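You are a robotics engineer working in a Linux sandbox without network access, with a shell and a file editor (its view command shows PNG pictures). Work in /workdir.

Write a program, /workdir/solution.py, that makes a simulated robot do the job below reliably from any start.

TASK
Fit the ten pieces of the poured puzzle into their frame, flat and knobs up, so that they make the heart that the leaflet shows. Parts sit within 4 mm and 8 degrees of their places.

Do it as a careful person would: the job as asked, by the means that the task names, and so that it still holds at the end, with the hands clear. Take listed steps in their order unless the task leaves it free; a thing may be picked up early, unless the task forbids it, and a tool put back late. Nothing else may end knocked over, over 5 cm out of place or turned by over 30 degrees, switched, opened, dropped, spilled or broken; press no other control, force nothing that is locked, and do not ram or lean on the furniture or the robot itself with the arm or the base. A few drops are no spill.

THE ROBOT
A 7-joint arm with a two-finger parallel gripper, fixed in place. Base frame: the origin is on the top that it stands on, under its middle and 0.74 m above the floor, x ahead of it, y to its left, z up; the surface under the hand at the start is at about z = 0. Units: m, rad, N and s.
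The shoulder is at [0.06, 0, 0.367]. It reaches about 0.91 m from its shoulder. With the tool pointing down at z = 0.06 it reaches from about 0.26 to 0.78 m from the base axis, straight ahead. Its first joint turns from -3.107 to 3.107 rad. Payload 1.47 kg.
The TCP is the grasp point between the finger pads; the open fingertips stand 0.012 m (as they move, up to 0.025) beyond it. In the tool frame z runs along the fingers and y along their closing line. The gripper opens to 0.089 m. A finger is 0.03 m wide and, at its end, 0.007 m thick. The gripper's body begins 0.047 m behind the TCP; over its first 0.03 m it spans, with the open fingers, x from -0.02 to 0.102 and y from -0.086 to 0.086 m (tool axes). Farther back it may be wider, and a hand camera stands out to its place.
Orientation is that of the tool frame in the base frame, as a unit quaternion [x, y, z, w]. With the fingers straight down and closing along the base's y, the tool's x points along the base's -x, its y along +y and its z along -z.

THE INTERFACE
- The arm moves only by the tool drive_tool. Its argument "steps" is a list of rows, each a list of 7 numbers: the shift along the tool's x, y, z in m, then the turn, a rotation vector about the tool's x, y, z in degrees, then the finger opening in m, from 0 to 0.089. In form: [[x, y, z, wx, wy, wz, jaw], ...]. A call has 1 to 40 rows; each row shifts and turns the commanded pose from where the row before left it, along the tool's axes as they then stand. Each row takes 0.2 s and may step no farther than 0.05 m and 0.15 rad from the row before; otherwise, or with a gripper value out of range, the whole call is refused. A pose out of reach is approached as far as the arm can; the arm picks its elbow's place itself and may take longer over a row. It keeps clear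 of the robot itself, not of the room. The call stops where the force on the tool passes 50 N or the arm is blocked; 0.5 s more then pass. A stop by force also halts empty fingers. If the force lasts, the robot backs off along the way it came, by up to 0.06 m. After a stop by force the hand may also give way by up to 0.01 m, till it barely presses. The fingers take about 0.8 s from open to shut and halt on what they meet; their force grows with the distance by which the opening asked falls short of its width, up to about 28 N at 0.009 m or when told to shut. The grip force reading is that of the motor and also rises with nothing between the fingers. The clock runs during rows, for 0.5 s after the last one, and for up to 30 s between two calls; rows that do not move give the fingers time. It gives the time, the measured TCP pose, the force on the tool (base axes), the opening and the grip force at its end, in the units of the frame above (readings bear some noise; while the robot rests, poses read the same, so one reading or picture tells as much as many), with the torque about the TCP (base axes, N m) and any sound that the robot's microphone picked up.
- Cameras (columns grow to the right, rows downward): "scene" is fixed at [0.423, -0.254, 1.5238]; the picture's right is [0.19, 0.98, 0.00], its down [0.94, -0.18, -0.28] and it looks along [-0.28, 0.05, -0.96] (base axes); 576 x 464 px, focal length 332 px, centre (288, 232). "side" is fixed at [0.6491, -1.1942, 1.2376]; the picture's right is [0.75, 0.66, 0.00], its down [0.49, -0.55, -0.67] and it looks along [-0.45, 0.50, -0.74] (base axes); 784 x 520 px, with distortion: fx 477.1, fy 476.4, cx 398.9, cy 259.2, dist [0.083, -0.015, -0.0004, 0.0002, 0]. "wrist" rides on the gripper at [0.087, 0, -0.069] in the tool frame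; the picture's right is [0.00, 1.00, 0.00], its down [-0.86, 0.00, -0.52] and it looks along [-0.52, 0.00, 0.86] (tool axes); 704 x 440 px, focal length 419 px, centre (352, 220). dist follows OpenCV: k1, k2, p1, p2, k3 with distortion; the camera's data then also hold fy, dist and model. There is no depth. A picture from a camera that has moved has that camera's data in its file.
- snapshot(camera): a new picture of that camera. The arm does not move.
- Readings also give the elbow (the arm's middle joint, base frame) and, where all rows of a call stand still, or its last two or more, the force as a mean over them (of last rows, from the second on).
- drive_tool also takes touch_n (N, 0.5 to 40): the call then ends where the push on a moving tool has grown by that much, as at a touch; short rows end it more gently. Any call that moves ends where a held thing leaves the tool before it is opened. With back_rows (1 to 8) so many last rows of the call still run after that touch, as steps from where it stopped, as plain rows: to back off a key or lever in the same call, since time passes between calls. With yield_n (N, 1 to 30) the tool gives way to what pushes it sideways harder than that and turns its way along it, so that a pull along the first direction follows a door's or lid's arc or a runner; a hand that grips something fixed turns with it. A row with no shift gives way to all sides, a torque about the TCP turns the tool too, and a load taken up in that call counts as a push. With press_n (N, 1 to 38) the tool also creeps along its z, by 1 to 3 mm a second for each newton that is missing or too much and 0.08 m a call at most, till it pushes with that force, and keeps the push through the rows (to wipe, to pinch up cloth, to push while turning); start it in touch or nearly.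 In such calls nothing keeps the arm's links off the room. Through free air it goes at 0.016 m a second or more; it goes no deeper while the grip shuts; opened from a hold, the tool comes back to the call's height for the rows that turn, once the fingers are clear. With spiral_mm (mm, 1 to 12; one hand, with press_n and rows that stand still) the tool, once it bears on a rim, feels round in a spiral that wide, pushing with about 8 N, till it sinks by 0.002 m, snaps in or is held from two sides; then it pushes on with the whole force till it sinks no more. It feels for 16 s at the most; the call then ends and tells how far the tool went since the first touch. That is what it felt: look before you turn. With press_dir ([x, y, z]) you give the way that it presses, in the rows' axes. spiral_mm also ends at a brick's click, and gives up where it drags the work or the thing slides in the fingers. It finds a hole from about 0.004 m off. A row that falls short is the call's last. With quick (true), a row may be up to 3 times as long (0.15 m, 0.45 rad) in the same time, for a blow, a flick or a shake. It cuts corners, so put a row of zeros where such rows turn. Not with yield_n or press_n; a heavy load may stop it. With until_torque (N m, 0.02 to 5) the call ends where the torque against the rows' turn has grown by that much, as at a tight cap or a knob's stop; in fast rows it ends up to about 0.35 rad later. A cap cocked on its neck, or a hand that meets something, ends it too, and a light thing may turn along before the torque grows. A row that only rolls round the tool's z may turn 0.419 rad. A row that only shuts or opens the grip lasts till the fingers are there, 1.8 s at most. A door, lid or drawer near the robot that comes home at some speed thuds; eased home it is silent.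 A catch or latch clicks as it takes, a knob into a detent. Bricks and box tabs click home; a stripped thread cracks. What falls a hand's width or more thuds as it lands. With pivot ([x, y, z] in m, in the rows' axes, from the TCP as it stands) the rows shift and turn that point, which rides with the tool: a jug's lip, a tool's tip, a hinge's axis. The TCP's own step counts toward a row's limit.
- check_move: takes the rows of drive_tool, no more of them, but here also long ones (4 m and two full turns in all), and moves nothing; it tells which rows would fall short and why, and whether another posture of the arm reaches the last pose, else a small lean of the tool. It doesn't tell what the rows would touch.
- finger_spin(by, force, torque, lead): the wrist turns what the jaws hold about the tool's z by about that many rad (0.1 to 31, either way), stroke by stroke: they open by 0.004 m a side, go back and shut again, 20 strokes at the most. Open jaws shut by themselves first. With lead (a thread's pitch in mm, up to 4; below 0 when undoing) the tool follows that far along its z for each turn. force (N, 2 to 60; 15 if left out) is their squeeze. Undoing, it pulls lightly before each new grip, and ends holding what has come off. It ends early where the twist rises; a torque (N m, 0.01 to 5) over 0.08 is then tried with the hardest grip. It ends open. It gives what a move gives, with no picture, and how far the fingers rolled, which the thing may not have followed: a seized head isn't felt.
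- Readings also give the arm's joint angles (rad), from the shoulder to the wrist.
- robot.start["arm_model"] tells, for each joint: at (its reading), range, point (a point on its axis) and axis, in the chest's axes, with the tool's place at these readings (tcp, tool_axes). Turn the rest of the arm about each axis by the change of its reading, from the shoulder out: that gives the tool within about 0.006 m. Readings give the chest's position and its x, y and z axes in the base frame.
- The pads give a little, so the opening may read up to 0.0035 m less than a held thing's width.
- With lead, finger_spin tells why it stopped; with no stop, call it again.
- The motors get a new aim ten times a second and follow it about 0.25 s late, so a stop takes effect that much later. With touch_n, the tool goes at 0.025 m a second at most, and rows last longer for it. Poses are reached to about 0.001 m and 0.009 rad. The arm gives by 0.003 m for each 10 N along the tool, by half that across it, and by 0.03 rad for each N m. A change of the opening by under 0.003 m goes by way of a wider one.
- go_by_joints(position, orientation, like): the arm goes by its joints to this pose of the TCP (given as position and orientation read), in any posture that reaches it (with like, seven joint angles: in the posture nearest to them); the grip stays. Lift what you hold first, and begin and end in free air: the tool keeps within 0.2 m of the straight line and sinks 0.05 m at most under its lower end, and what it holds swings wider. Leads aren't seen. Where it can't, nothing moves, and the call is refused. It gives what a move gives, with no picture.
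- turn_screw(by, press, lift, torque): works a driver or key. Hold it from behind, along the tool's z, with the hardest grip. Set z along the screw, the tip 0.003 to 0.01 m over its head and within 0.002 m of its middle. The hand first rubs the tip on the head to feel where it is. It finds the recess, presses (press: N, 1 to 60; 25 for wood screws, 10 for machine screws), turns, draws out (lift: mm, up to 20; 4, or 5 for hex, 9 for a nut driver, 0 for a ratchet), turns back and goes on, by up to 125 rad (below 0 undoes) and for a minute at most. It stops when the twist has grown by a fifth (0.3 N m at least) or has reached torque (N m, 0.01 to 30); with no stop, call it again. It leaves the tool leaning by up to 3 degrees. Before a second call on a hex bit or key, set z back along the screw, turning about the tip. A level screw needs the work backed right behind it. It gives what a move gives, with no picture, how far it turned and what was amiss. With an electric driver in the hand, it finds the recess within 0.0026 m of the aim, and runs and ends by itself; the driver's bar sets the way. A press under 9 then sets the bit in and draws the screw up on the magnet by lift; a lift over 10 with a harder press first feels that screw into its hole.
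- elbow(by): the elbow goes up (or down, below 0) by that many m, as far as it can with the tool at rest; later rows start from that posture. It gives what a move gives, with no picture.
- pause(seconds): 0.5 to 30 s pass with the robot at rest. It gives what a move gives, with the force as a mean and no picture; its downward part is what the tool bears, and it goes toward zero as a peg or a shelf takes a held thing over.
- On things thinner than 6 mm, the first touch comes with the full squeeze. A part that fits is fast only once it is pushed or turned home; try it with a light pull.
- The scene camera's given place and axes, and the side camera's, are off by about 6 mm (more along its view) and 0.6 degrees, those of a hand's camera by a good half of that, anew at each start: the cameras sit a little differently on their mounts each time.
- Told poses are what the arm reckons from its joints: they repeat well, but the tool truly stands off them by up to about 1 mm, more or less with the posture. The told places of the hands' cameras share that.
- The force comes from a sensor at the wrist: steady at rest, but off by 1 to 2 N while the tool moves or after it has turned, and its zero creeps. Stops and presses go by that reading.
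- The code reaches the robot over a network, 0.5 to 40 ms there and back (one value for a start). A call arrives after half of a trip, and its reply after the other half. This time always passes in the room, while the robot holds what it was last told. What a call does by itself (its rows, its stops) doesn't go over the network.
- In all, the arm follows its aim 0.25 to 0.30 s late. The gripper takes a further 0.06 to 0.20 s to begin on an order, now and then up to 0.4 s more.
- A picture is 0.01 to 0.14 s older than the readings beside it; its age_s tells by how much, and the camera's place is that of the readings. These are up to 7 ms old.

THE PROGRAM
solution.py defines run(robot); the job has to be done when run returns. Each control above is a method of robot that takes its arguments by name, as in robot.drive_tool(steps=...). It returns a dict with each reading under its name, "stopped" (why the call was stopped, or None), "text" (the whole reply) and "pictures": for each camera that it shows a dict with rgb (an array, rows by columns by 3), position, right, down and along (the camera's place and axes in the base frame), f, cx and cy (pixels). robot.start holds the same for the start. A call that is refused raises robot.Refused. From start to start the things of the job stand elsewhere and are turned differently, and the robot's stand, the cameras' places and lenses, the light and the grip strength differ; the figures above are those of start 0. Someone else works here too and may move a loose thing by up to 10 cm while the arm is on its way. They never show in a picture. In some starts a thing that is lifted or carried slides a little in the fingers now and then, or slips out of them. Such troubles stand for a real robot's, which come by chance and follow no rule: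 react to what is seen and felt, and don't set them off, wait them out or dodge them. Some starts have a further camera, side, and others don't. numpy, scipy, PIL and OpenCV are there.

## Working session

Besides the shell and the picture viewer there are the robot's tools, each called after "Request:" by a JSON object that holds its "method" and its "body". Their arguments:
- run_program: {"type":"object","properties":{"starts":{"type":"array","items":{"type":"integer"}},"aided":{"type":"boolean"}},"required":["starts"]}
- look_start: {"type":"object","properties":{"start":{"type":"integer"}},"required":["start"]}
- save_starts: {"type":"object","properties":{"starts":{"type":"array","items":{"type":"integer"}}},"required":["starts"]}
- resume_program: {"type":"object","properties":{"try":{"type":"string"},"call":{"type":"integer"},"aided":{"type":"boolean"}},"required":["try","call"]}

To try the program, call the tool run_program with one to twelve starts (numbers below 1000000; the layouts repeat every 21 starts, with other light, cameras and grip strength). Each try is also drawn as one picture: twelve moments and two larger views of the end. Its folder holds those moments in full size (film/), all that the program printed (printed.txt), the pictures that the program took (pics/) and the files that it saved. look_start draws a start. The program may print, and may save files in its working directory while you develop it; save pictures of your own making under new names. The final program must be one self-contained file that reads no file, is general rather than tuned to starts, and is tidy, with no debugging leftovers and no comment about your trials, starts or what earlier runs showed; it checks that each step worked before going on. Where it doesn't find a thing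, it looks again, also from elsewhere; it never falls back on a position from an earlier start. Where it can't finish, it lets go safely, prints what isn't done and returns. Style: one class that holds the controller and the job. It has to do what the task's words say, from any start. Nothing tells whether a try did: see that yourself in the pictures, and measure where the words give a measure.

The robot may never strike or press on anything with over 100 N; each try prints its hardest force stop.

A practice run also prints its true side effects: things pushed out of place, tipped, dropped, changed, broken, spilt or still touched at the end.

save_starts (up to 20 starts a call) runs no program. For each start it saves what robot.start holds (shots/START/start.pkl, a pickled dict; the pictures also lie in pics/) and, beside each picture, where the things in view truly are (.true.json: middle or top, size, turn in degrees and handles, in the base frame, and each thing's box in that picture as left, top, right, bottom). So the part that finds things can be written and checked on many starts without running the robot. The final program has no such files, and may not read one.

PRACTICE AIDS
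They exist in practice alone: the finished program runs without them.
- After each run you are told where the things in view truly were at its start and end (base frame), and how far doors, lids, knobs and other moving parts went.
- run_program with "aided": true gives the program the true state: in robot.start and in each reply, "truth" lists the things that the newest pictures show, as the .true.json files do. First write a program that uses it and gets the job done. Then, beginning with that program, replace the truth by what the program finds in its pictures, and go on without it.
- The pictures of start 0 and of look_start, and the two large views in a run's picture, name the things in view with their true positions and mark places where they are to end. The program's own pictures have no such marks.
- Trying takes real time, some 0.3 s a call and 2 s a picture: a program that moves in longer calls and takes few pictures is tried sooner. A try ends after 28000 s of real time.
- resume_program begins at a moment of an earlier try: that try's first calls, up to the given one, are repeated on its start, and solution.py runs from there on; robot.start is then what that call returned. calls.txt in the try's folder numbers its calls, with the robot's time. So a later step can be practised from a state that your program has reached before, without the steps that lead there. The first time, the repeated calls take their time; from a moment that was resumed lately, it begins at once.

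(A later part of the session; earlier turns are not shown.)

```bash
cd /workdir && cat src/b_motion.py src/c_sight.py
```

```text
class PuzzleFitter:
    """The arm's controller, its eye and the job."""

    def __init__(self, robot):
        self.robot = robot
        self.reading = robot.start
        self.aim = self.told_pose()
        self.jaw = JAW_READY
        model = robot.start["arm_model"]
        chest = np.array(robot.start["chest position"])
        axes = np.array(model["axis"])
        self.arm = SimpleNamespace(
            angles=np.array(model["at"]), limits=np.array(model["range"]).T,
            points=np.array(model["point"]) + chest, axes=axes / np.linalg.norm(axes, axis=1)[:, None],
            tool=pose(np.array(model["tcp"]) + chest, Rotation.from_matrix(np.array(model["tool_axes"]).T).as_rotvec()))
        self.mount_error = np.eye(4)
        self.calibrated = False
        self.camera_offsets = []
        self.balance = np.ones(3, np.float32)
        self.frame = None
        self.leaflet = None
        self.table_spots = None
        self.surveys = 0
        self.held = None
        self.pieces = [cut_piece(name, chain) for step in STEPS for name, chain in step.items()]

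    # ------------------------------------------------------------------ the arm's reach

    def joint_chain(self, angles):
        """The tool's pose and each joint's point and axis at these joint angles."""
        moved, points, axes = np.eye(4), [], []
        for point, axis, angle in zip(self.arm.points, self.arm.axes, angles - self.arm.angles):
            points.append(apply(moved, point))
            axes.append(moved[:3, :3] @ axis)
            turn = pose(turn=axis * angle)
            turn[:3, 3] = point - turn[:3, :3] @ point
            moved = moved @ turn
        return moved @ self.arm.tool, np.array(points), np.array(axes)

    def posture(self, target):
        """Joint angles, elbow up, that reach the pose with room to spare; None if there are none."""
        bearing = bearing_of(target[:3, 3])
        angles = np.array([bearing, 0.4, 0, 2.2, 0, 0.6, wrapped(bearing - yaw_of(target))])
        spare = np.array([0.1, 0.1, 0.1, 0.02, 0.1, 0.1, 0.25])
        ease = np.array([1, 1, 0.2, 1, 0.5, 1, 1])
        for _ in range(40):
            tool, points, axes = self.joint_chain(angles)
            turn = cv2.Rodrigues(target[:3, :3] @ tool[:3, :3].T)[0].ravel()
            error = np.r_[target[:3, 3] - tool[:3, 3], 0.3 * turn]
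            if np.linalg.norm(error) < 1e-4:
                stretched = np.linalg.norm(points[4] - points[0]) > 0.640
                return None if stretched or abs(angles[4]) > 1.7 else angles
            jacobian = np.vstack([np.cross(axes, tool[:3, 3] - points).T, 0.3 * axes.T]) * ease
            step = ease * (jacobian.T @ np.linalg.solve(jacobian @ jacobian.T + 2e-5 * np.eye(6), error))
            angles = np.clip(angles + step / max(1, np.abs(step).max() / 0.35),
                             self.arm.limits[0] + spare, self.arm.limits[1] - spare)
        return None

    def obstacles(self):
        """Boxes that the hand keeps off, each as its axes, its lowest corner and its highest corner."""
        boxes = [(np.eye(4), *corners) for corners in STAND_BOXES]
        boxes.append(TABLE_BOX)
        if self.frame is not None:
            boxes.append((self.frame, (*-FRAME_HALF, -FRAME_TOP), (*FRAME_HALF, 0)))
        for piece in self.pieces:
            if piece.pose is not None and piece is not self.held:
                boxes.append((piece.pose, (-0.005, -0.005, 0), (0.005, 0.005, KNOB_HEIGHT)))
        return boxes + self.tall_obstacles()

    def tall_obstacles(self):
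        """The leaflet's board, its stand and the wall behind them, with a margin."""
        if self.leaflet is None:
            return []
        half, length = LEAFLET_SIZE[0] / 2 + 0.01, LEAFLET_SIZE[1] + 0.01
        return [(self.leaflet @ pose(turn=(LEAFLET_SLOPE, 0, 0)), (-half, 0, -0.2), (half, length, 0.008)),
                (self.leaflet, (-2, 0.19, 0), (2, 1, 2))]

    @staticmethod
    def distances(points, boxes):
        """Each point's distance from the nearest of the boxes."""
        nearest = np.full(len(points), np.inf)
        for axes, low, high in boxes:
            local = (points - axes[:3, 3]) @ axes[:3, :3]
            nearest = np.minimum(nearest, np.linalg.norm(local - np.clip(local, low, high), axis=1))
        return nearest

    def hand_room(self, target, jaw, sideways=False):
        """The free space around the fingers and around the rest of the hand, both taken as spheres."""
        fingers = [(x, side * (jaw / 2 + 0.0035), z, 0.004)
                   for x, side, z in product((-0.0115, 0, 0.0115), (-1, 1), (FINGER_TIP - 0.004, 0.012, 0.003))]
        body = [(0, side * y, z, radius) for side in (-1, 1) for y, z, radius in (
            (jaw / 2 + 0.016, -0.022, 0.02), (jaw * 0.3 + 0.038, -0.06, 0.022), (0.025, -0.118, 0.045))]
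        body += [(0, 0, -0.062, 0.022), (0, 0, -0.18, 0.045), (0, 0, -0.245, 0.055),
                 (0.098, 0, -0.085, 0.036), (0.06, 0, -0.11, 0.025)]
        if self.held is not None:
            corners = apply(self.held.in_hand, at_height(self.held.outline, 0))
            body += [(*corner, 0.0) for corner in corners]
        spheres = np.array(fingers + body)
        boxes = self.obstacles()
        if sideways:
            tip = apply(target, (0, 0, FINGER_TIP))
            boxes = [box for box in boxes if box[2][2] == KNOB_HEIGHT and np.linalg.norm(box[0][:3, 3] - tip) > 0.015]
        room = self.distances(apply(target, spheres[:, :3]), boxes) - spheres[:, 3]
        return room[:len(fingers)].min(), room[len(fingers):].min()

    def feasible(self, target, jaw):
        if min(self.hand_room(target, jaw)) <= 0:
            return False
        angles = self.posture(target)
        if angles is None:
            return False
        points = self.joint_chain(angles)[1]
        return self.distances(np.linspace(points[3], points[4], 5), self.tall_obstacles()).min() > 0.065

    @staticmethod
    def to_station(target):
        """A pose as bearing, reach and height from the shoulder, and yaw, pitch and roll against that bearing."""
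        bearing = bearing_of(target[:3, 3])
        turn = (flat(0, 0, 0, -bearing) @ target @ np.diag([1.0, -1, -1, 1]))[:3, :3]
        return np.r_[bearing, reach_of(target[:3, 3]), target[2, 3], Rotation.from_matrix(turn).as_euler("ZYX")]

    @staticmethod
    def from_station(station):
        bearing, reach, height = station[:3]
        turn = Rotation.from_euler("ZYX", station[3:]).as_rotvec()
        return flat(*SHOULDER, 0, bearing) @ pose((reach, 0, height), turn) @ np.diag([1.0, -1, -1, 1])

    def leg(self, first, last, jaw):
        """The poses of a swing between two stations, or None where it is not free."""
        change = last - first
        length = np.linalg.norm([change[0] * max(first[1], last[1]), *change[1:3]])
        count = int(max(length / 0.03, np.linalg.norm(change[3:]) / 0.13)) + 1
        poses = [self.from_station(station) for station in np.linspace(first, last, count + 1)[1:]]
        if all(min(self.hand_room(one, jaw)) > 0 for one in poses) and \
                all(self.feasible(one, jaw) for one in poses[::-2]):
            return poses
        return None

    def route(self, start, target, jaw):
        """A free way between two poses: direct if possible, else by the shortest detour found."""
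        first, last = self.to_station(start), self.to_station(target)
        detours = [[]]
        for rise, reach in product((0, 0.06, 0.14, 0.26), (None, 0.28, 0.36, 0.46)):
            over = np.array([first, last])
            over[:, 2] = np.maximum(over[:, 2], min(first[2], last[2]) + rise)
            if reach:
                over[:, 1] = reach
            detours += [[over[0]], [over[1]], [over.mean(axis=0)], list(over)]
            if reach:
                middle = over.mean(axis=0)
                detours.append([np.r_[middle[:3], first[3:]], np.r_[middle[:3], last[3:]]])
        weights = np.array([0.4, 1, 1.5, 0.05, 0.05, 0.05])
        ways = sorted((np.array([first, *detour, last]) for detour in detours),
                      key=lambda way: np.linalg.norm(np.diff(way, axis=0) * weights, axis=1).sum() + 0.01 * len(way))
        for way in ways:
            poses = []
            for here, there in zip(way, way[1:]):
                leg = self.leg(here, there, jaw)
                if leg is None:
                    break
                poses += leg
            else:
                return poses
        return None

    # ------------------------------------------------------------------ moving

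    def told_pose(self):
        return pose(self.reading["position"], Rotation.from_quat(self.reading["orientation"]).as_rotvec())

    def drive(self, *targets, stride=0.04, rest=0, **options):
        """Go through the poses in straight lines, then stand for some rows. True if the tool got there."""
        waypoints, previous = [], self.aim
        for target in targets:
            step = difference(previous, target)
            count = int(max(np.linalg.norm(step[:3]) / stride, np.linalg.norm(step[3:]) / 0.145)) + 1
            waypoints += [previous @ pose(step[:3] * part, step[3:] * part) for part in np.arange(1, count + 1) / count]
            previous = target
        waypoints += [previous] * rest
        for first in range(0, len(waypoints), 40):
            chunk = waypoints[first:first + 40]
            steps = [difference(here, there) for here, there in zip([self.aim] + chunk, chunk)]
            rows = [np.r_[step[:3], step[3:] / DEG, self.jaw].tolist() for step in steps]
            self.reading = self.robot.drive_tool(steps=rows, **options)
            error = difference(chunk[-1], self.told_pose())
            if self.reading["stopped"] or np.linalg.norm(error[:3]) > 0.006 or np.linalg.norm(error[3:]) > 0.05:
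                self.aim = self.aim_after_stop([self.aim] + chunk)
                return False
            self.aim = chunk[-1]
        return True

    def aim_after_stop(self, waypoints):
        """The commanded pose after a stop: on the commanded way, as far along as the tool got."""
        told, weights = self.told_pose(), np.array([1, 1, 1, 0.1, 0.1, 0.1])
        best, least = told, 0.004
        for here, there in zip(waypoints, waypoints[1:]):
            step, got = difference(here, there), difference(here, told)
            part = np.clip((got * weights) @ (step * weights) / (np.sum((step * weights) ** 2) + 1e-12), 0, 1)
            miss = np.linalg.norm((got - part * step) * weights)
            if miss < least:
                best, least = here @ pose(step[:3] * part, step[3:] * part), miss
        return best

    def set_jaw(self, opening):
        self.jaw = opening
        self.drive(rest=2)

    def straighten_elbow(self, target):
        """Take the pose by the joints, with the elbow up; this also makes the commanded pose known again."""
        angles = self.posture(target)
        if angles is None:
            return False
        try:
            self.reading = self.robot.go_by_joints(
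                position=target[:3, 3].tolist(), orientation=Rotation.from_matrix(target[:3, :3]).as_quat().tolist(),
                like=angles.tolist())
        except self.robot.Refused:
            return False
        self.aim = self.told_pose() if self.reading["stopped"] else target
        return not self.reading["stopped"]

    def travel(self, target):
        """Take the empty hand to a pose in free air."""
        way = self.route(self.aim, target, self.jaw)
        if way is None or not self.drive(*way, rest=2):
            return False
        if np.abs(self.posture(target) - self.reading["joint angles"]).max() > 0.2:
            self.straighten_elbow(target)
        return True

    def rise_from_start(self):
        """Up above everything on the table, in toward the robot, and round with the camera outward."""
        self.drive(raised(self.aim, max(0.0, SURVEY_HEIGHT - self.aim[2, 3])))
        station = self.to_station(self.aim)
        station[1] = 0.34
        self.drive(self.from_station(station))
        return self.straighten_elbow(self.from_station([station[0], 0.33, SURVEY_HEIGHT, 0, 0, 0]))

    # ------------------------------------------------------------------ pictures

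    def snap(self):
        """A picture of the hand camera, with the poses of camera and hand and a mask without the fingers."""
        picture = self.robot.snapshot(camera="wrist")["pictures"]["wrist"]
        axes = np.array([picture["right"], picture["down"], picture["along"]]).T
        told = pose(picture["position"], Rotation.from_matrix(axes).as_rotvec())
        hand = told @ inverse(CAMERA_MOUNT)
        self.camera_offsets.append(hand[:3, 3] - self.reading["position"])
        hand = pose(-np.median(self.camera_offsets[:10], axis=0)) @ hand
        view = SimpleNamespace(
            rgb=picture["rgb"].astype(np.float32), hand=hand, camera=hand @ CAMERA_MOUNT @ self.mount_error,
            focal=picture["f"], centre=np.array([picture["cx"], picture["cy"]]) - 0.5,
            clear=np.zeros(picture["rgb"].shape[:2], np.float32), materials=None)
        view.clear[4:-4, 4:-4] = 1
        half = self.reading["opening"] / 2
        for side, (thickness, end) in product((-1, 1), ((0.007, FINGER_TIP), (0.012, 0.007), (0.016, -0.015))):
            corners = product((-FINGER_HALF_WIDTH, FINGER_HALF_WIDTH), (side * half, side * (half + thickness)), (end, -0.04))
            blank(view.clear, project(view, apply(hand, list(corners))), 3 if self.calibrated else 20)
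        return view

    def unblocked(self, view, pieces=()):
        """The view's mask without the robot's stand, the leaflet and the given pieces."""
        mask = view.clear.copy()
        solids = [np.array(list(product(*zip(low, high)))) for low, high in STAND_BOXES[:1]]
        if self.leaflet is not None:
            board = LEAFLET_SIZE * np.array([(-0.52, -0.01), (0.52, -0.01), (0.52, 1.03), (-0.52, 1.03)])
            solids.append(apply(self.leaflet @ pose(turn=(LEAFLET_SLOPE, 0, 0)), at_height(board, 0)))
        for piece in pieces:
            solids += [apply(piece.pose, KNOB), apply(piece.pose, prism(piece.outline, -THICKNESS, 0))]
        for corners in solids:
            points = np.linspace(corners[:, None], corners[None], 12).reshape(-1, 3)
            points = points[(points - view.camera[:3, 3]) @ view.camera[:3, 2] > 0.02]
            if len(points):
                blank(mask, project(view, points))
        return mask

    @staticmethod
    def match_edges(view, image, mask, placed, rim, span):
        """The picture's edge near each point of a rim, looked for up to span pixels across it.

        Where the side under the rim faces the camera, its foot may show better than its top; the gap is how
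        far apart the two appear. In a picture of one channel, only edges count where it falls outward.
        """
        points, normals = apply(placed, rim[:, :3]), at_height(rim[:, 3:5], 0) @ placed[:3, :3].T
        pixels = project(view, points)
        along = project(view, points + np.cross(1e-4 * placed[:3, 2], normals)) - pixels
        along /= np.linalg.norm(along, axis=1)[:, None] + 1e-12
        across = np.c_[-along[:, 1], along[:, 0]]
        facing = np.sum((view.camera[:3, 3] - points) * normals, axis=1) > 0
        gap = np.sum((project(view, points - rim[:, 5:] * placed[:3, 2]) - pixels) * across, axis=1)
        gap = np.clip(gap * facing, 0, 50)
        offsets = np.arange(-span - 3, gap.max() + span + 3.5, 0.5)
        lines = pixels[:, None] + across[:, None] * offsets[:, None]
        profiles = np.mean([sample(image, lines + aside * along[:, None]) for aside in (-1.2, 0, 1.2)], axis=0)
        slopes = 2 * gaussian_filter1d(profiles, 1.4, axis=1, order=1)
        slopes = -slopes if slopes.ndim == 2 else np.linalg.norm(slopes, axis=2)
        distances = np.minimum(np.abs(offsets), np.abs(offsets - gap[:, None])) / span
        peaks = (slopes > np.roll(slopes, 1, axis=1)) & (slopes >= np.roll(slopes, -1, axis=1))
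        peaks &= (distances <= 1) & (sample(mask, lines) > 0.99) & (slopes > 1.5)
        best = np.argmax(peaks * slopes * np.exp(-0.5 * distances ** 2), axis=1)
        rows = np.arange(len(best))
        before, top, after = (slopes[rows, (best + step) % len(offsets)] for step in (-1, 0, 1))
        offset = offsets[best] + np.clip(0.25 * (before - after) / np.minimum(before - 2 * top + after, -1e-9), -1, 1)
        seen = sample(mask, pixels) > 0.99
        return SimpleNamespace(points=rim[:, :3], pixels=pixels + across * offset[:, None], across=across, gap=gap,
                               seen=seen, found=seen & peaks[rows, best])

    @staticmethod
    def edge_misses(view, placed, edges, camera=None):
        return np.sum((project(view, apply(placed, edges.points), camera) - edges.pixels) * edges.across, axis=1)

    def fit_rim(self, view, image, mask, rim, guess, spans, leeway):
        """Move a pose till the rim lies on the picture's edges, as far as the leeway of each axis allows."""
        scaled = np.zeros(6)
        for span in spans:
            edges = self.match_edges(view, image, mask, nudged(guess, scaled * leeway), rim, span)
            misses = [self.edge_misses(view, nudged(guess, near * leeway), edges)
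                      for near in (scaled, *(scaled + 0.01 * np.eye(6)))]
            slopes = (np.array(misses[1:]) - misses[0]).T / 0.01
            base = misses[0] - slopes @ scaled
            for scale in np.geomspace(span, max(span / 5, 0.5), 8):
                at_foot = edges.gap * (base + slopes @ scaled < -edges.gap / 2)
                weights = edges.found / (1 + ((base + at_foot + slopes @ scaled) / scale) ** 2) ** 2
                weighted = slopes.T * weights * np.where((edges.gap > 0.5) & (edges.gap < 5), 0.2, 1)
                scaled = -np.linalg.solve(weighted @ slopes + np.eye(6), weighted @ (base + at_foot))
            edges.good = edges.found & (np.abs(base + at_foot + slopes @ scaled) < 1)
            edges.pixels -= edges.across * at_foot[:, None]
        return SimpleNamespace(pose=nudged(guess, scaled * leeway), edges=edges,
                               score=edges.good.sum() / max(edges.seen.sum(), 40))

    # ------------------------------------------------------------------ the frame

    def fit_frame(self, view, guess, spans, leeway):
        """Fit the frame's outer edge and the edge of its recess: beyond both, the picture gets less orange."""
        warmth = view.rgb @ (self.balance * np.array([1, 0, -1], np.float32))
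        mask = self.unblocked(view, [piece for piece in self.pieces if piece.pose is not None])
        return self.fit_rim(view, warmth, mask, FRAME_RIM, guess, spans, leeway)

    def solve_mount(self, views, fits):
        """The camera's true seat on the hand: with it, the frame lies at one place in all the pictures."""
        first = level(fits[0].pose, FRAME_TOP)
        scales = np.r_[[0.02] * 3, [0.006] * 3, [0.008] * 3, [0.0003] * (3 * len(views))]

        def unpack(scaled):
            values = scaled * scales
            return first @ flat(*values[:2], 0, values[2]), pose(values[3:6], values[6:9]), values[9:].reshape(-1, 3)

        def misses(scaled):
            frame, error, wobbles = unpack(scaled)
            return np.concatenate([scaled] + [
                self.edge_misses(view, pose(wobble) @ frame, fit.edges, view.hand @ CAMERA_MOUNT @ error)[fit.edges.good]
                for view, fit, wobble in zip(views, fits, wobbles)])

        frame, error, wobbles = unpack(least_squares(misses, np.zeros(len(scales))).x)
        if np.abs(wobbles).max() < 2 * MM:
            self.frame, self.mount_error, self.calibrated = frame, error, True
```

```bash
cd /workdir && cat src/d_survey.py src/e_pieces.py
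```

```text
    # ------------------------------------------------------------------ what lies where

    def set_balance(self, views):
        """The gains that make the commonest bright colour, the table's, a grey."""
        colours = np.concatenate([cv2.blur(view.rgb, (3, 3))[view.clear > 0][::7] for view in views]) + 5
        tints = np.log(colours[:, ::2] / colours[:, 1:2])
        counts, ticks, _ = np.histogram2d(*tints.T, bins=100, range=[(-0.5, 0.5)] * 2, weights=colours[:, 1] ** 2)
        red, blue = np.unravel_index(cv2.GaussianBlur(counts, (0, 0), 2).argmax(), counts.shape)
        self.balance = np.exp([-ticks[red:red + 2].mean(), 0, -ticks[blue:blue + 2].mean()]).astype(np.float32)

    def materials(self, view):
        """For each pixel, whether it shows teal paint, light wood and bare table."""
        if view.materials is None:
            red, green, blue = cv2.split(np.log((cv2.blur(view.rgb, (3, 3)) + 5) * self.balance))
            red, blue, bright = red - green, blue - green, green > np.log(25)
            teal = (red < -0.2) & (blue > -0.3) & (blue < 0.22)
            wood = (red > 0.08) & (blue < -0.1) & (red < 0.08 - 0.5 * blue)
            table = (np.abs(red) < 0.06) & (np.abs(blue + 0.05) < 0.13)
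            view.materials = np.dstack([teal & bright, wood & bright, table & bright]).astype(np.float32)
        return view.materials

    def materials_at(self, views, masks, points):
        """The share of the views that show each material at the points, and whether any view shows them."""
        total, count = 0, 0
        for view, mask in zip(views, masks):
            pixels = project(view, points)
            seen = sample(mask, pixels)[..., None]
            total, count = total + seen * sample(self.materials(view), pixels), count + seen
        return total / np.maximum(count, 1), count[..., 0] > 0.5

    def find_leaflet(self, views):
        """The pose at which the leaflet's pictures explain the colours best; None if there is none."""
        points = grid(LEAFLET_SIZE[0] / 2, 8 * MM).reshape(-1, 2) + (0, 0.12)
        expected = np.zeros((len(points), 3))
        for middle, half, filled in LEAFLET_PICTURES_MM:
            local = (points / MM - middle) / half
            expected[np.abs(local).max(axis=1) < 1.25, TABLE] = 1
            expected[np.abs(local).max(axis=1) < 1] = np.eye(3)[WOOD]
            expected[filled & (depth_inside(RECESS, local * FRAME_HALF) > 0)] = np.eye(3)[TEAL]
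        known = expected.any(axis=1)
        slope = pose(turn=(LEAFLET_SLOPE, 0, 0))
        points, expected = apply(slope, at_height(points[known], 0)), expected[known] / expected.sum(axis=0) / 3
        masks = [view.clear for view in views]

        def agreement(places, every=1):
            placed = np.array([apply(flat(x, y, 0, yaw), points[::every]) for x, y, yaw in places])
            return every * np.sum(self.materials_at(views, masks, placed)[0] * expected[::every], axis=(1, 2))

        places = []
        for middle, _, _ in LEAFLET_PICTURES_MM[1:]:
            heart = apply(slope, (*middle, 0)) * MM
            for spot, turn in product(self.teal_spots(views, masks, heart[2], 0.0015), np.arange(-70, 71, 7) * DEG):
                yaw = bearing_of(spot) - np.pi / 2 + turn
                places.append((*(spot - apply(flat(0, 0, 0, yaw), heart))[:2], yaw))
        if not places:
            return None
        starts = np.array(places)[np.argsort(-agreement(places, 5))[:3]]
        simplex = np.vstack([np.zeros(3), np.diag([0.01, 0.01, 0.06])])
        best = min((minimize(lambda place: -agreement([place])[0], start, method="Nelder-Mead",
                             options={"initial_simplex": start + simplex, "maxfev": 70}) for start in starts),
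                   key=lambda result: result.fun)
        self.dbg = -best.fun
        return flat(*best.x[:2], 0, best.x[2]) if -best.fun > 0.5 else None

    def teal_spots(self, views, masks, height, least_area):
        """The middles of the patches of teal that the views show on a level plane, the largest first."""
        step = 4 * MM
        points = at_height(grid(SEARCH_REACH, step) + SHOULDER, height)
        teal = (self.materials_at(views, masks, points)[0][..., TEAL] > 0.3).astype(np.uint8)
        _, _, boxes, middles = cv2.connectedComponentsWithStats(cv2.morphologyEx(teal, cv2.MORPH_CLOSE, np.ones((3, 3))))
        areas = boxes[1:, cv2.CC_STAT_AREA] * step ** 2
        spots = at_height(points[0, 0, :2] + middles[1:] * step, height)
        return [spots[index] for index in np.argsort(-areas)
                if areas[index] > least_area and reach_of(spots[index]) < SEARCH_REACH]

    def find_frame(self, views):
        """The best fit of the frame's edges, tried where the views show a wooden square with no wood around it."""
        step = 6 * MM
        points = at_height(grid(SEARCH_REACH, step) + SHOULDER, FRAME_TOP)
        shares, seen = self.materials_at(views, [self.unblocked(view) for view in views], points)
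        wooden = (seen * (2 * (shares[..., WOOD] + shares[..., TEAL]) - 1)).astype(np.float32)
        squares = []
        for yaw in np.arange(0, 90, 5) * DEG:
            extent = np.abs(apply(flat(0, 0, 0, -yaw), at_height(grid(0.19, step), 0))).max(axis=2) / FRAME_HALF.mean()
            response = cv2.filter2D(wooden, -1, (2.0 * (extent < 1) - (extent < 1.2)).astype(np.float32))
            squares.append((response.max(), *points.reshape(-1, 3)[response.argmax()], yaw))
        _, *middle, yaw = max(squares)
        corners = apply(flat(*middle, yaw), at_height(grid(0.1, 0.02), 0))
        view = max(views, key=lambda one: sample(one.clear, project(one, corners)).sum())
        fits = [self.fit_frame(view, flat(*middle, yaw + quarter * np.pi / 2), WIDE_SPANS, LOOSE) for quarter in range(4)]
        self.dbg = [round(f.score, 2) for f in fits]
        best = max(fits, key=lambda fit: fit.score)
        return level(best.pose, FRAME_TOP) if best.score > FRAME_MATCH else None

    def find_table(self, views):
        """Points well inside the table, with nothing near them but, perhaps, the puzzle."""
        points = at_height(grid(SEARCH_REACH, 0.01) + SHOULDER, 0)
        shares, _ = self.materials_at(views, [self.unblocked(view) for view in views], points)
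        puzzle = cv2.dilate(shares[..., TEAL].astype(np.float32), np.ones((7, 7))) > 0.3
        puzzle |= np.all(np.abs(apply(inverse(self.frame), points)[..., :2]) < FRAME_HALF + 0.03, axis=2)
        room = cv2.distanceTransform(((shares[..., TABLE] > 0.4) | puzzle).astype(np.uint8), cv2.DIST_L2, 5) * 0.01
        return at_height(points[::2, ::2, :2][room[::2, ::2] > 0.08], THICKNESS)

    # ------------------------------------------------------------------ the pieces

    def fit_piece(self, view, piece, guess, spans, leeway):
        """Fit a piece's outline to the edges; hue counts for more than brightness, which shadows change too."""
        opponents = np.array([[1, -1, 0], [0.5, 0.5, -1], [0.1, 0.1, 0.1]], np.float32) * self.balance
        rim = np.vstack([rim_of(piece.outline, MM, depth=THICKNESS), KNOB_RIM])
        return self.fit_rim(view, cv2.transform(view.rgb, opponents), self.unblocked(view), rim, guess, spans, leeway)

    def name_piece(self, view, spot):
        """The fit of each piece's outline to the thing that lies on the table at the spot, the best first."""
        points = at_height(grid(0.075, MM) + spot[:2], THICKNESS)
        shares, seen = self.materials_at([view], [self.unblocked(view)], points)
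        off_frame = np.any(np.abs(apply(inverse(self.frame), points)[..., :2]) > FRAME_HALF, axis=2)
        paint = (seen * (1 - 2 * np.maximum(shares[..., TABLE], ~off_frame)) + shares[..., TEAL]).astype(np.float32)
        eye = view.camera[:3, 3] - spot
        foot = eye[:2] * THICKNESS / (eye[2] + THICKNESS)
        yaws, guesses = np.arange(0, 360, 5) * DEG, []
        for piece in self.pieces:
            overlaps = []
            for yaw in yaws:
                outline = piece.outline @ flat(0, 0, 0, yaw)[:2, :2].T
                stamp = np.zeros((101, 101), np.float32)
                corners = (np.vstack([outline, outline + foot]) / MM + 50) * 16
                cv2.fillConvexPoly(stamp, cv2.convexHull(corners.astype(np.int32)), 1, shift=4)
                _, overlap, _, (column, row) = cv2.minMaxLoc(cv2.matchTemplate(paint, stamp, cv2.TM_CCORR))
                overlaps.append((overlap, *points[row + 50, column + 50], yaw))
            peaks = [here for before, here, after in zip(overlaps[-1:] + overlaps, overlaps, overlaps[1:] + overlaps[:1])
                     if here == max(before, here, after)]
            guesses += [(overlap, piece, flat(*place)) for overlap, *place in peaks]
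        guesses.sort(key=lambda guess: -guess[0])
        fits = []
        for overlap, piece, guess in guesses[:12]:
            fit = self.fit_piece(view, piece, guess, (8, 4, 3, 2), LYING)
            fits.append(SimpleNamespace(piece=piece, pose=fit.pose, score=fit.score + 2 * (overlap / guesses[0][0] - 1), edges=fit.edges, raw=fit.score, ov=overlap / guesses[0][0]))
        return sorted(fits, key=lambda one: -one.score)

    @staticmethod
    def tones_at(view, pixels):
        """Two hues and the brightness, on a scale on which a shadow changes little but the brightness."""
        mix = np.array([[1, -1, 0], [0, 1, -1], [0.1, 0.3, 0.2]], np.float32)
        return cv2.transform(np.log(sample(view.rgb, pixels) + 20), mix)

    def face_of(self, view, piece, placed):
        """The marbling of a piece at that pose, as if seen from straight above, and a mask of where it shows."""
        mask = view.clear.copy()
        blank(mask, project(view, apply(placed, KNOB)))
        pixels = project(view, apply(placed, piece.face))
        return self.tones_at(view, pixels), piece.inside * (sample(mask, pixels) > 0.99)

    def compare_marbling(self, view, piece, marbling, placed, grain):
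        """How well the picture shows the marbling on a piece at that pose, and the normal equations for a better pose."""
        tones, mask = self.face_of(view, piece, placed)
        mask = mask * marbling[1]
        shown = mask > 0
        if shown.sum() < 0.1 * piece.inside.sum():
            return 0.0, np.zeros((6, 6)), np.zeros(6)
        found, known = pattern(tones, mask, grain), pattern(marbling[0], mask, grain)
        by_y, by_x = (slope[shown] for slope in np.gradient((found + known) / 2, FACE_STEP, axis=(0, 1)))
        points = piece.face[shown]
        rays = points - apply(inverse(placed), view.camera[:3, 3])
        by_shift = np.stack([by_x, by_y, -(by_x * rays[:, :1] + by_y * rays[:, 1:2]) / rays[:, 2:]], axis=-1)
        slopes = np.concatenate([by_shift, np.cross(points[:, None], by_shift)], axis=-1)
        misses = (found - known)[shown]
        weights = 1 / (1 + np.sum(misses ** 2, axis=1) / 0.3) / grain ** 2
        weighted = (slopes * weights[:, None, None]).reshape(-1, 6).T
        likeness = np.corrcoef(found[shown].ravel(), known[shown].ravel())[0, 1]
        return np.nan_to_num(likeness), weighted @ slopes.reshape(-1, 6), weighted @ misses.ravel()

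    def follow_marbling(self, views, piece, marbling, guess, leeway, grains=(4, 4, 4, 2, 2, 1.2, 1.2)):
        """Move a piece's pose till the pictures show the marbling on its face, from coarse detail to fine."""
        scaled = np.zeros(6)
        for grain in grains:
            placed = nudged(guess, scaled * leeway)
            scores, squares, pulls = zip(*(self.compare_marbling(view, piece, marbling, placed, grain) for view in views))
            scaled -= np.linalg.solve(sum(squares) * np.outer(leeway, leeway) + np.eye(6), sum(pulls) * leeway + scaled)
        return SimpleNamespace(pose=nudged(guess, scaled * leeway), score=np.mean(scores))

    def search_marbling(self, view, piece, middle, radius):
        """The best fit of a piece's marbling around a point, at any turn, on the table or on the frame."""
        step, size = 3 * FACE_STEP, 71
        known = pattern(*piece.marbling, 3) * piece.marbling[1][..., None]
        stamps = {}
        for yaw in np.arange(0, 360, 8) * DEG:
            local = grid(size // 2 * step, step) @ flat(0, 0, 0, yaw)[:2, :2]
            stamps[yaw] = sample(known, (local - piece.face[0, 0, :2]) / FACE_STEP)
        guesses = []
        for height in (THICKNESS, FRAME_TOP + 5 * MM, FRAME_TOP + 20 * MM):
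            points = at_height(grid(radius + size // 2 * step, step) + middle[:2], height)
            pixels = project(view, points)
            teal = sample(self.materials(view), pixels)[..., TEAL]
            mask = sample(view.clear, pixels) * cv2.dilate(teal, np.ones((15, 15)))
            mask *= 1 - 0.95 * cv2.morphologyEx(sample(self.materials(view), pixels)[..., TABLE], cv2.MORPH_OPEN, np.ones((9, 9)))
            found = pattern(self.tones_at(view, pixels), mask, 1) * mask[..., None]
            for yaw, stamp in stamps.items():
                _, match, _, (column, row) = cv2.minMaxLoc(cv2.matchTemplate(found, stamp, cv2.TM_CCORR))
                guesses.append((match, *points[row + size // 2, column + size // 2], yaw))
        fits = [self.follow_marbling([view], piece, piece.marbling, flat(*guess[1:]), TUMBLED) for guess in sorted(guesses)[-8:]]
        return max(fits, key=lambda fit: fit.score)
```

```bash
cd /workdir && cat src/f_look.py
```

```text
    # ------------------------------------------------------------------ looking for things

    def survey(self):
        """Pictures of the whole table, from two rings of places that differ from one survey to the next."""
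        self.surveys += 1
        shift = 13 * (self.surveys % 3 - 1)
        far = [(bearing, 0.45, 46) for bearing in np.arange(-105, 96, 40) + shift]
        near = [(bearing, 0.36, 12) for bearing in np.arange(-85, 76, 40) + shift]
        stations = far + near[::-1] if bearing_of(self.aim[:3, 3]) < 0 else far[::-1] + near
        return [self.snap() for bearing, reach, lean in stations
                if self.travel(self.from_station([bearing * DEG, reach, SURVEY_HEIGHT, 0, -lean * DEG, 0]))]

    def looks(self, point, distance, count=3):
        """Pictures of a point from above, each from another side, for as long as the caller wants more."""
        above = np.interp(distance, (CLOSE, OVERVIEW), (16, 7)) * DEG
        blockers = [(np.eye(4), *corners) for corners in STAND_BOXES] + self.tall_obstacles()
        used = []
        for length, (turn, lean) in product((distance, distance + 0.05, distance + 0.1), LOOK_TURNS_AND_LEANS):
            hand = hand_pose((0, 0, 0), bearing_of(point) + turn * DEG, lean * DEG)
            hand[:3, 3] = point - apply(hand @ CAMERA_MOUNT, (0, -length * np.sin(above), length * np.cos(above)))
            eye = apply(hand, CAMERA_PLACE)
            if any(np.linalg.norm((eye - point) / length - ray) < 0.21 for ray in used):
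                continue
            if hand[2, 3] < point[2] + 0.075 or self.distances(np.linspace(point, eye, 20), blockers).min() < 0.025:
                continue
            if self.feasible(hand, self.jaw) and self.travel(hand):
                used.append((eye - point) / length)
                yield self.snap()
                if len(used) == count:
                    return

    def explore(self):
        """Find the leaflet and the frame, calibrate the camera on the frame, and get to know the pieces."""
        views = []
        for _ in range(3):
            fresh = self.survey()
            views += fresh
            if not fresh:
                continue
            self.set_balance(views)
            self.leaflet = self.find_leaflet(views)
            self.frame = self.find_frame(fresh)
            if self.leaflet is not None and self.frame is not None and self.calibrate():
                break
        else:
            raise RuntimeError("the frame or the leaflet was not found")
        for view in views:
            view.camera = view.hand @ CAMERA_MOUNT @ self.mount_error
        self.table_spots = self.find_table(views)
        self.visit_spots(fresh)

    def calibrate(self):
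        views, fits = [], []
        for view in self.looks(self.frame[:3, 3], OVERVIEW, count=4):
            fit = self.fit_frame(view, self.frame, WIDE_SPANS, LOOSE)
            if fit.score > FRAME_MATCH:
                views.append(view)
                fits.append(fit)
        if len(views) >= 3:
            self.solve_mount(views, fits)
        return self.calibrated

    def visit_spots(self, views):
        """Have a close look at each patch of teal in the views that no known piece accounts for."""
        for spot in self.teal_spots(views, [self.unblocked(view) for view in views], THICKNESS, 0.00015):
            known = [piece for piece in self.pieces if piece.pose is not None]
            if len(known) == len(self.pieces):
                return
            if any(depth_inside(piece.outline, apply(inverse(piece.pose), [spot]))[0] > -4 * MM for piece in known):
                continue
            for view in self.looks(spot, CLOSE):
                if self.recognise(view, spot):
                    break

    def recognise(self, view, spot):
        """Tell which piece lies at the spot, and note its pose and its marbling."""
        best, second, *_ = self.name_piece(view, spot)
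        if best.score < OUTLINE_MATCH or best.score < second.score + 0.12 or best.piece.seated:
            return False
        piece = best.piece
        piece.pose = level(best.pose, THICKNESS)
        teal = sample(self.materials(view), project(view, apply(best.pose, piece.face[piece.inside > 0])))[:, TEAL].mean()
        if piece.marbling is None or teal > piece.teal:
            piece.marbling, piece.teal = self.face_of(view, piece, best.pose), teal
        return piece.teal > GLARE_FREE

    def move_frame(self, frame):
        """Take up a new pose of the frame; the pieces in it go along."""
        for piece in self.pieces:
            if piece.seated:
                piece.pose = frame @ inverse(self.frame) @ piece.pose
        self.frame = frame

    def track_frame(self, view):
        """Measure the frame near where it was. False if it is not there."""
        fit = self.fit_frame(view, level(self.frame, FRAME_TOP), NEAR_SPANS, STEADY)
        if fit.score > FRAME_MATCH:
            self.move_frame(fit.pose)
        return fit.score > FRAME_MATCH

    def frame_views(self):
        """Pictures of the whole frame, which is measured in each and looked for if it has gone."""
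        for _ in range(3):
            found = False
            for view in self.looks(self.frame[:3, 3], OVERVIEW):
                if self.track_frame(view):
                    found = True
                    yield view
                elif (frame := self.find_frame([view])) is not None:
                    self.move_frame(frame)
                    break
            else:
                if found:
                    return
                if (frame := self.find_frame(self.survey())) is not None:
                    self.move_frame(frame)
        raise RuntimeError("the frame was lost from sight")

    def misplacement(self, piece):
        """How far a piece is from its place, as a share of what is allowed."""
        error = difference(self.frame @ piece.place, piece.pose)
        return max(np.linalg.norm(error[:2]) / PLACE_SHIFT, abs(error[5]) / PLACE_TURN)

    def check_seat(self, view, piece):
        """Measure a piece in the frame. True if it lies flat in its place."""
        guess = self.frame @ level(inverse(self.frame) @ piece.pose, piece.place[2, 3])
        fit = self.follow_marbling([view], piece, piece.marbling, guess, LYING)
        if fit.score < MARBLING_MATCH:
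            return False
        piece.pose = fit.pose
        free = self.follow_marbling([view], piece, piece.marbling, fit.pose, HELD, grains=(2, 1.2, 1.2))
        return self.misplacement(piece) < 1 and (tilt_of(free.pose) < 4 * DEG or free.score < fit.score + 0.03)

    def inspect(self):
        """Look at the frame and check that all pieces fitted so far still lie in their places."""
        doubtful = [piece for piece in self.pieces if piece.seated]
        for view in self.frame_views():
            doubtful = [piece for piece in doubtful if not self.check_seat(view, piece)]
            if not doubtful:
                return
        for piece in doubtful:
            self.locate(piece, piece.pose[:3, 3])

    def measure_closely(self, piece, near):
        """Find a piece close to a point and take its whole pose, tilt included, from two sides."""
        views, fit = [], None
        for view in self.looks(near, CLOSE, count=4):
            single = self.search_marbling(view, piece, near, 0.03)
            if single.score > MARBLING_MATCH:
                views.append(view)
                fit = self.follow_marbling(views, piece, piece.marbling, single.pose, TUMBLED, grains=(6, 6, 4, 4, 2, 2, 1.2, 1.2))
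            if len(views) >= 2 and fit.score > MARBLING_MATCH:
                break
        if fit is None or fit.score < MARBLING_MATCH:
            return False
        piece.pose = fit.pose
        if tilt_of(fit.pose) < 3 * DEG:
            for height in (THICKNESS, FRAME_TOP + piece.place[2, 3]):
                if abs(fit.pose[2, 3] - height) < 2.5 * MM:
                    piece.pose = level(fit.pose, height)
                    piece.seated = height > FRAME_TOP and self.misplacement(piece) < 1
        return True

    def locate(self, piece, near):
        """Look for a piece that is not where it was: around that point first, then all over the table."""
        piece.pose, piece.seated = None, False
        if piece.marbling is not None and near is not None:
            for view in self.looks(np.r_[near[:2], THICKNESS], OVERVIEW + 0.04):
                fit = self.search_marbling(view, piece, near, 0.15)
                if fit.score > MARBLING_MATCH and self.measure_closely(piece, fit.pose[:3, 3]):
                    return True
        views = self.survey()
        self.visit_spots(views)
        return piece.pose is not None
```

```bash
cd /workdir && cat src/g_job.py dev/trace.py
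```

```text
    # ------------------------------------------------------------------ gripping

    def can_grip(self, placed, grip, jaw):
        hand = placed @ grip
        return self.feasible(hand, jaw) and self.feasible(raised(hand, max(CARRY_HEIGHT - placed[2, 3], APPROACH)), jaw)

    def awkwardness(self, placed, grip, jaw):
        """Low for a hand that stands upright, has its camera outward and leaves room around its fingers."""
        _, _, _, yaw, pitch, roll = self.to_station(placed @ grip)
        crowding = max(0.0, 1 - self.hand_room(placed @ grip, jaw, sideways=True)[0] / (5 * MM))
        return (yaw / 2) ** 4 + abs(pitch) * (4 + 8 * abs(np.sin(yaw))) + 8 * abs(roll) + 3 * crowding

    def grips_at(self, placed, jaw, grips):
        """Those of the grips that can be made on a piece at that pose, the handiest first."""
        return (grip for grip in sorted(grips, key=lambda grip: self.awkwardness(placed, grip, jaw))
                if self.can_grip(placed, grip, jaw))

    def fitting_grips(self, piece):
        """The most upright grips with which the piece can be put in its place."""
        for leans in ((0,), (12, -12), (24, -24), (34, -34)):
            if grips := list(self.grips_at(self.frame @ piece.place, JAW_RELEASE, knob_grips(leans))):
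                return grips
        return []

    def pick(self, piece, grip):
        """Take a piece by its knob. False, with the hand empty and clear, if that did not work."""
        self.jaw = JAW_READY if self.feasible(piece.pose @ grip, JAW_READY + 4 * MM) else JAW_RELEASE
        if not self.travel(raised(piece.pose @ grip, APPROACH)):
            return False
        view = self.snap()
        marbled = self.follow_marbling([view], piece, piece.marbling, piece.pose, LYING)
        outlined = self.fit_piece(view, piece, marbled.pose if marbled.score > MARBLING_MATCH else piece.pose, NEAR_SPANS, LYING)
        if marbled.score < MARBLING_MATCH and outlined.score < OUTLINE_MATCH:
            return False
        piece.pose = (outlined if outlined.score > OUTLINE_MATCH else marbled).pose
        hand = level_if_flat(piece.pose) @ grip
        if self.drive(raised(hand, KNOB_HEIGHT + 3 * MM)) and self.drive(hand, stride=4 * MM, touch_n=TOUCH_FORCE):
            self.set_jaw(JAW_SHUT)
        if not self.grips_knob():
            self.let_go()
            return False
        view = self.snap()
        held = inverse(view.hand) @ piece.pose
        held[1, 3] = 0
        piece.in_hand = inverse(view.hand) @ self.fit_piece(view, piece, view.hand @ held, NEAR_SPANS, GRIPPED).pose
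        self.held = piece
        piece.held_marbling = self.face_of(view, piece, view.hand @ piece.in_hand)
        self.drive(raised(self.aim, max(CARRY_HEIGHT - piece.pose[2, 3], 0.025)), stride=0.012, rest=1)
        return self.still_held()

    def grips_knob(self):
        return self.jaw == JAW_SHUT and abs(self.reading["opening"] - 2 * KNOB_RADIUS) < 3.5 * MM

    def still_held(self):
        """Keep track of the piece in the hand; if it has gone, open the hand and clear off."""
        self.held.pose = self.aim @ self.held.in_hand
        if self.grips_knob():
            return True
        self.let_go()
        return False

    def let_go(self):
        self.set_jaw(max(self.jaw, JAW_RELEASE, self.reading["opening"] + 7 * MM * (self.jaw == JAW_SHUT)))
        self.held = None
        self.drive(raised(self.aim, APPROACH), stride=0.015, rest=2)

    def carry(self, placed):
        """Take the held piece above a pose and look at it there. None if it did not get there."""
        piece = self.held
        way = self.route(self.aim, raised(placed, CARRY_HEIGHT - placed[2, 3]) @ inverse(piece.in_hand), 2 * KNOB_RADIUS)
        if way is None:
            return None
        arrived = self.drive(*way, rest=2)
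        if not arrived:
            self.drive(rest=3)
        return self.snap() if self.still_held() and arrived else None

    def has_slid(self, view):
        """Whether the held piece has shifted in the fingers since they shut; its pose in the hand is updated."""
        piece = self.held
        piece.pose = view.hand @ piece.in_hand
        fit = self.follow_marbling([view], piece, piece.held_marbling, piece.pose, LYING)
        shift = difference(piece.pose, fit.pose)
        if fit.score > 0.4 and np.linalg.norm(shift[:2]) < 0.7 * MM and abs(shift[5]) < 1.5 * DEG:
            return False
        fit = self.follow_marbling([view], piece, piece.held_marbling, piece.pose, HELD)
        if fit.score > MARBLING_MATCH:
            piece.pose, piece.in_hand = fit.pose, inverse(view.hand) @ fit.pose
        return True

    def lower(self, hand):
        """Feel down to that pose of the hand and a little beyond. How far above it the piece met something."""
        self.drive(raised(hand, -4 * MM), stride=2 * MM, touch_n=TOUCH_FORCE)
        return self.reading["position"][2] - hand[2, 3]

    # ------------------------------------------------------------------ putting down

    def parking_poses(self, next_grips):
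        """Free places on the table for the held piece, near ones first, from which it can be gripped anew."""
        piece = self.held
        grip = inverse(piece.in_hand)
        boxes = [box for box in self.obstacles() if box is not TABLE_BOX]
        boxes += [(other.pose, (*other.outline.min(axis=0), -1), (*other.outline.max(axis=0), 1))
                  for other in self.pieces if other is not piece and other.pose is not None]
        spots = [spot for spot, room in zip(self.table_spots, self.distances(self.table_spots, boxes))
                 if room > 0.065 and 0.3 < reach_of(spot) < 0.6]
        spots.sort(key=lambda spot: np.linalg.norm(spot - piece.pose[:3, 3]))
        for wanted in (next_grips, knob_grips((0,))):
            for spot, turn in product(spots, np.array([0, 45, -45, 90, -90, 135, -135]) * DEG):
                placed = flat(*spot, bearing_of(spot) + turn - yaw_of(grip))
                if self.can_grip(placed, grip, JAW_RELEASE) and any(self.can_grip(placed, one, JAW_READY) for one in wanted):
                    yield placed

    def park(self, next_grips):
        """Put the held piece down on a free part of the table."""
        piece, tried = self.held, []
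        for placed in self.parking_poses(next_grips):
            if any(np.linalg.norm(placed[:3, 3] - spot) < 0.06 for spot in tried):
                continue
            tried.append(placed[:3, 3])
            view = self.carry(placed)
            if self.held is None:
                return
            if view is not None:
                self.has_slid(view)
                hand = placed @ inverse(piece.in_hand)
                self.drive(raised(hand, 8 * MM), stride=5 * MM, touch_n=TOUCH_FORCE)
                if not self.reading["stopped"] and self.lower(hand) < 6 * MM or len(tried) > 3:
                    piece.pose = placed
                    self.let_go()
                    return
                self.drive(raised(hand, CARRY_HEIGHT - THICKNESS))
        raise RuntimeError("there is no free place on the table")

    def roomiest_pose(self, piece, wish, wanted):
        """The pose in the frame, near the wished one, that keeps the wanted room to the wall and the other pieces."""
        rim = rim_of(piece.outline, 2 * MM)[:, :2]
        points = at_height(np.vstack([piece.outline, rim]), 0)
        others = [apply(inverse(self.frame) @ other.pose, at_height(other.outline, 0))
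                  for other in self.pieces if other.seated]

        def cost(change):
            placed = wish @ flat(*change[:2] * MM, 0, change[2] * 2 * DEG)
            outline = apply(placed, points)
            room = np.min([depth_inside(RECESS, outline)] + [-depth_inside(other, outline) for other in others], axis=0)
            return np.sum(np.maximum((wanted - room) / MM, 0) ** 4) ** 0.5 + 0.02 * change @ change

        change = minimize(cost, np.zeros(3), method="Nelder-Mead",
                          options={"initial_simplex": np.vstack([np.zeros(3), 0.5 * np.eye(3)]), "xatol": 0.02, "fatol": 1e-3}).x
        return wish @ flat(*change[:2] * MM, 0, change[2] * 2 * DEG)

    def hover(self, entry):
        """Bring the held piece just over a pose in the frame, by sight. False if it slid or the frame has gone."""
        piece = self.held
        target = raised(self.frame @ entry, HOVER) @ inverse(piece.in_hand)
        self.drive(target, stride=5 * MM, rest=2, touch_n=TOUCH_FORCE)
        for _ in range(4):
            if self.reading["stopped"]:
                return False
            view = self.snap()
            if self.has_slid(view) or not self.track_frame(view):
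                return False
            error = difference(piece.pose, self.frame @ entry)
            if np.linalg.norm(error[:2]) + 0.03 * abs(error[5]) < 0.6 * MM:
                break
            correction = piece.pose @ flat(*0.7 * error[:2], 0, 0.7 * error[5]) @ inverse(piece.pose)
            self.drive(correction @ self.aim, rest=2)
        return True

    def insert(self):
        """Lower the held piece into its place, ease it toward the wall and let go. False if it did not go in."""
        piece = self.held
        view = self.carry(self.frame @ piece.place)
        if view is None or self.has_slid(view) or not self.track_frame(view):
            return False
        entry = self.roomiest_pose(piece, piece.place, 2.5 * MM)
        for aside in np.vstack([np.zeros((2, 2)), circle(1.2 * MM, 4)]):
            if not self.hover(pose((*aside, 0)) @ entry):
                break
            seat = raised(self.aim, (self.frame @ entry)[2, 3] - piece.pose[2, 3])
            if self.lower(seat) < 2.5 * MM:
                self.ease_outward(piece)
                self.let_go()
                view = self.snap()
                piece.seated = self.track_frame(view) and self.check_seat(view, piece)
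                return piece.seated
            self.drive(raised(seat, HOVER), stride=5 * MM)
        self.drive(raised(self.aim, CARRY_HEIGHT - (self.aim @ piece.in_hand)[2, 3]), rest=2)
        self.still_held()
        return False

    def ease_outward(self, piece):
        """Slide the held piece a little away from the places that are still empty, to leave room there."""
        empty = [other.place[:3, 3] for other in self.pieces if other is not piece and not other.seated]
        away = piece.place[:3, 3] - np.mean(empty, axis=0) if empty else np.zeros(3)
        goal = self.roomiest_pose(piece, pose(SNUG * away / max(np.linalg.norm(away), MM)) @ piece.place, 0.5 * MM)
        hand = self.frame @ goal @ inverse(piece.in_hand)
        hand[2, 3] = self.reading["position"][2] + 0.5 * MM
        self.drive(raised(self.aim, hand[2, 3] - self.aim[2, 3]), hand, stride=MM)
        piece.pose = self.frame @ goal

    # ------------------------------------------------------------------ the job

    def advance(self, piece):
        """Bring a piece into its place, or else to where it can be gripped for that. False if neither worked."""
        fitting = self.fitting_grips(piece)
        if not fitting:
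            raise RuntimeError(f"the place of the {piece.name} piece is out of reach")
        place = self.frame @ piece.place
        fitting.sort(key=lambda grip: self.awkwardness(place, grip, JAW_RELEASE) +
                     self.awkwardness(piece.pose, grip, JAW_READY) - 30 * np.max(piece.outline @ grip[:2, 0]))
        direct = next((grip for grip in fitting if self.can_grip(piece.pose, grip, JAW_RELEASE)), None)
        if direct is not None and tilt_of(piece.pose) < 2 * DEG:
            if not self.pick(piece, direct):
                return False
            if self.insert():
                return True
        else:
            grip = next(self.grips_at(piece.pose, JAW_RELEASE, knob_grips((0, 12, -12, 24, -24, 34, -34))), None)
            if grip is None or not self.pick(piece, grip):
                return False
        if self.held is None:
            return False
        self.park(fitting)
        return True

    def fit_all(self):
        """Fit the first piece that is not in its place, and so on, checking the whole frame after each."""
        setbacks = 0
        while loose := [piece for piece in self.pieces if not piece.seated and piece.tries < TRIES]:
            piece = loose[0]
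            piece.tries += 1
            if piece.pose is None:
                self.locate(piece, None)
            elif not self.advance(piece):
                self.locate(piece, piece.pose[:3, 3])
            self.inspect()

    def work(self):
        try:
            self.rise_from_start()
            self.explore()
            self.fit_all()
        except (RuntimeError, self.robot.Refused) as trouble:
            print(f"Stopped early: {trouble}.")
        if self.held is not None:
            self.drive(raised(self.aim, -self.aim[2, 3]), stride=3 * MM, touch_n=TOUCH_FORCE)
            self.let_go()
        self.travel(self.from_station([bearing_of(self.aim[:3, 3]), 0.33, SURVEY_HEIGHT, 0, 0, 0]))
        missing = [piece.name for piece in self.pieces if not piece.seated]
        print(f"Not in place: {', '.join(missing)}." if missing else "All ten pieces lie in their places.")


def run(robot):
    PuzzleFitter(robot).work()


import pickle as _pk, time as _tm, functools as _ft, inspect as _in
np.set_printoptions(precision=2,suppress=True,linewidth=220)
_ORDER=['left outer lobe','left inner lobe','left middle','left tip','left flank','right middle','right tip','right inner lobe','right flank','right outer lobe']
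_S=SimpleNamespace(depth=0,n=0,calls=0,log=None,truth=None,t0=_tm.process_time())
def _L(*a): print('  '*_S.depth+' '.join(str(x) for x in a),file=_S.log,flush=True)
def _P(m): return 'None' if m is None else f'({m[0,3]*1e3:.1f} {m[1,3]*1e3:.1f} {m[2,3]*1e3:.1f} y{yaw_of(m)/DEG:.1f} t{min(tilt_of(m),np.pi-tilt_of(m))/DEG:.1f})'
def _F(x):
    if isinstance(x,np.ndarray): return _P(x) if x.shape==(4,4) else str(x*1e3) if x.size<4 else '.'
    if isinstance(x,SimpleNamespace):
        if hasattr(x,'outline'): return f'<p{_ORDER.index(x.name)}>'
        if hasattr(x,'rgb'): return f'#{x.n}'
        if hasattr(x,'score'): return f'{_F(x.piece) if hasattr(x,"piece") else ""}{_P(x.pose)}s={x.score:.2f}'
    if isinstance(x,(list,tuple)): return '['+' '.join(_F(y) for y in x[:2])+(f'..{len(x)}' if len(x)>2 else '')+']'
    if isinstance(x,float): return f'{x:.4f}'
    return str(x)
def _wrap(name,leaf):
    f=getattr(PuzzleFitter,name)
    def g(s,*a,**k):
        if not leaf: _L(name,*map(_F,a),f'@call{_S.calls}')
        quiet=getattr(_S,'quiet',0);_S.quiet=quiet or leaf;_S.depth+=1
        try: r=f(s,*a,**k)
        finally: _S.depth-=1;_S.quiet=quiet
        if quiet: return r
        x=''
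        if name in('fit_frame','fit_piece','follow_marbling'):
            G=[m for m in a if isinstance(m,np.ndarray) and m.shape==(4,4)][0];_L(name,*[_F(y) for y in a[:2] if not isinstance(y,np.ndarray)],f's={r.score:.2f}',difference(G,r.pose)*1e3);return r
        if name=='check_seat': x=difference(s.frame@a[1].place,a[1].pose)*1e3
        if name=='roomiest_pose': x=difference(a[0].place,r)*1e3
        if name=='calibrate': x=difference(np.eye(4),s.mount_error)*1e3
        if name=='pick' and r: x=a[0].in_hand[:3,3]*1e3
        if name in('locate','measure_closely'): x=_P(a[0].pose)
        _L(name,*(map(_F,a) if leaf else ()),'->',_F(r),x);return r
    setattr(PuzzleFitter,name,g)
for _n in 'explore calibrate visit_spots inspect locate measure_closely pick park hover insert advance has_slid'.split():
    if hasattr(PuzzleFitter,_n): _wrap(_n,False)
for _n in 'find_leaflet find_frame name_piece fit_frame fit_piece follow_marbling search_marbling check_seat roomiest_pose lower'.split(): _wrap(_n,True)
_route=PuzzleFitter.route
def _r(s,a,b,*k):
    w=_route(s,a,b,*k)
    if w is None: _L('NO ROUTE',_P(a),_P(b))
    return w
PuzzleFitter.route=_r
_snap=PuzzleFitter.snap
def _sn(s):
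    v=_snap(s);v.n=_S.n;_S.n+=1
    d={k:x for k,x in vars(v).items() if k not in('rgb','clear')};d['rgb']=v.rgb.astype(np.uint8);d['clear']=np.packbits(v.clear>0);d['truth']=_S.truth;d['call']=_S.calls
    d['held']=s.held and (s.held.name,s.held.in_hand);d['frame']=s.frame;d['poses']=[(p.pose,p.seated) for p in s.pieces]
    _pk.dump(d,open(f'v{v.n:03d}.pkl','wb'));return v
PuzzleFitter.snap=_sn
class _Robot:
    def __init__(s,r): s.r=r;s.start=r.start;s.Refused=r.Refused
    def __getattr__(s,n):
        def f(**k):
            _S.calls+=1
            try: x=getattr(s.r,n)(**k)
            except s.Refused as e: _L('REFUSED',n,e);raise
            if x.get('truth'): _S.truth=x['truth']
            if x.get('stopped'): _L('STOP',f'call{_S.calls}',x['stopped'],x['position'],x['contact_force'],x['opening'])
            return x
        return f
_drive=PuzzleFitter.drive
def _d(s,*a,**k):
    r=_drive(s,*a,**k)
    if not r and not s.reading['stopped']: _L('SHORT',f'call{_S.calls}',_P(a[-1]) if a else '',_P(s.told_pose()),s.reading['joint angles'])
    return r
PuzzleFitter.drive=_d
def run(robot):
    _S.log=open('log.txt','w');s=PuzzleFitter(_Robot(robot))
    try: s.work()
    finally:
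        _pk.dump({k:v for k,v in vars(s).items() if k not in('robot','reading')},open('state.pkl','wb'))
        print('clock',s.reading['clock'],'calls',_S.calls,'pics',_S.n,'cpu',round(_tm.process_time()-_S.t0),'tries',[p.tries for p in s.pieces])
```

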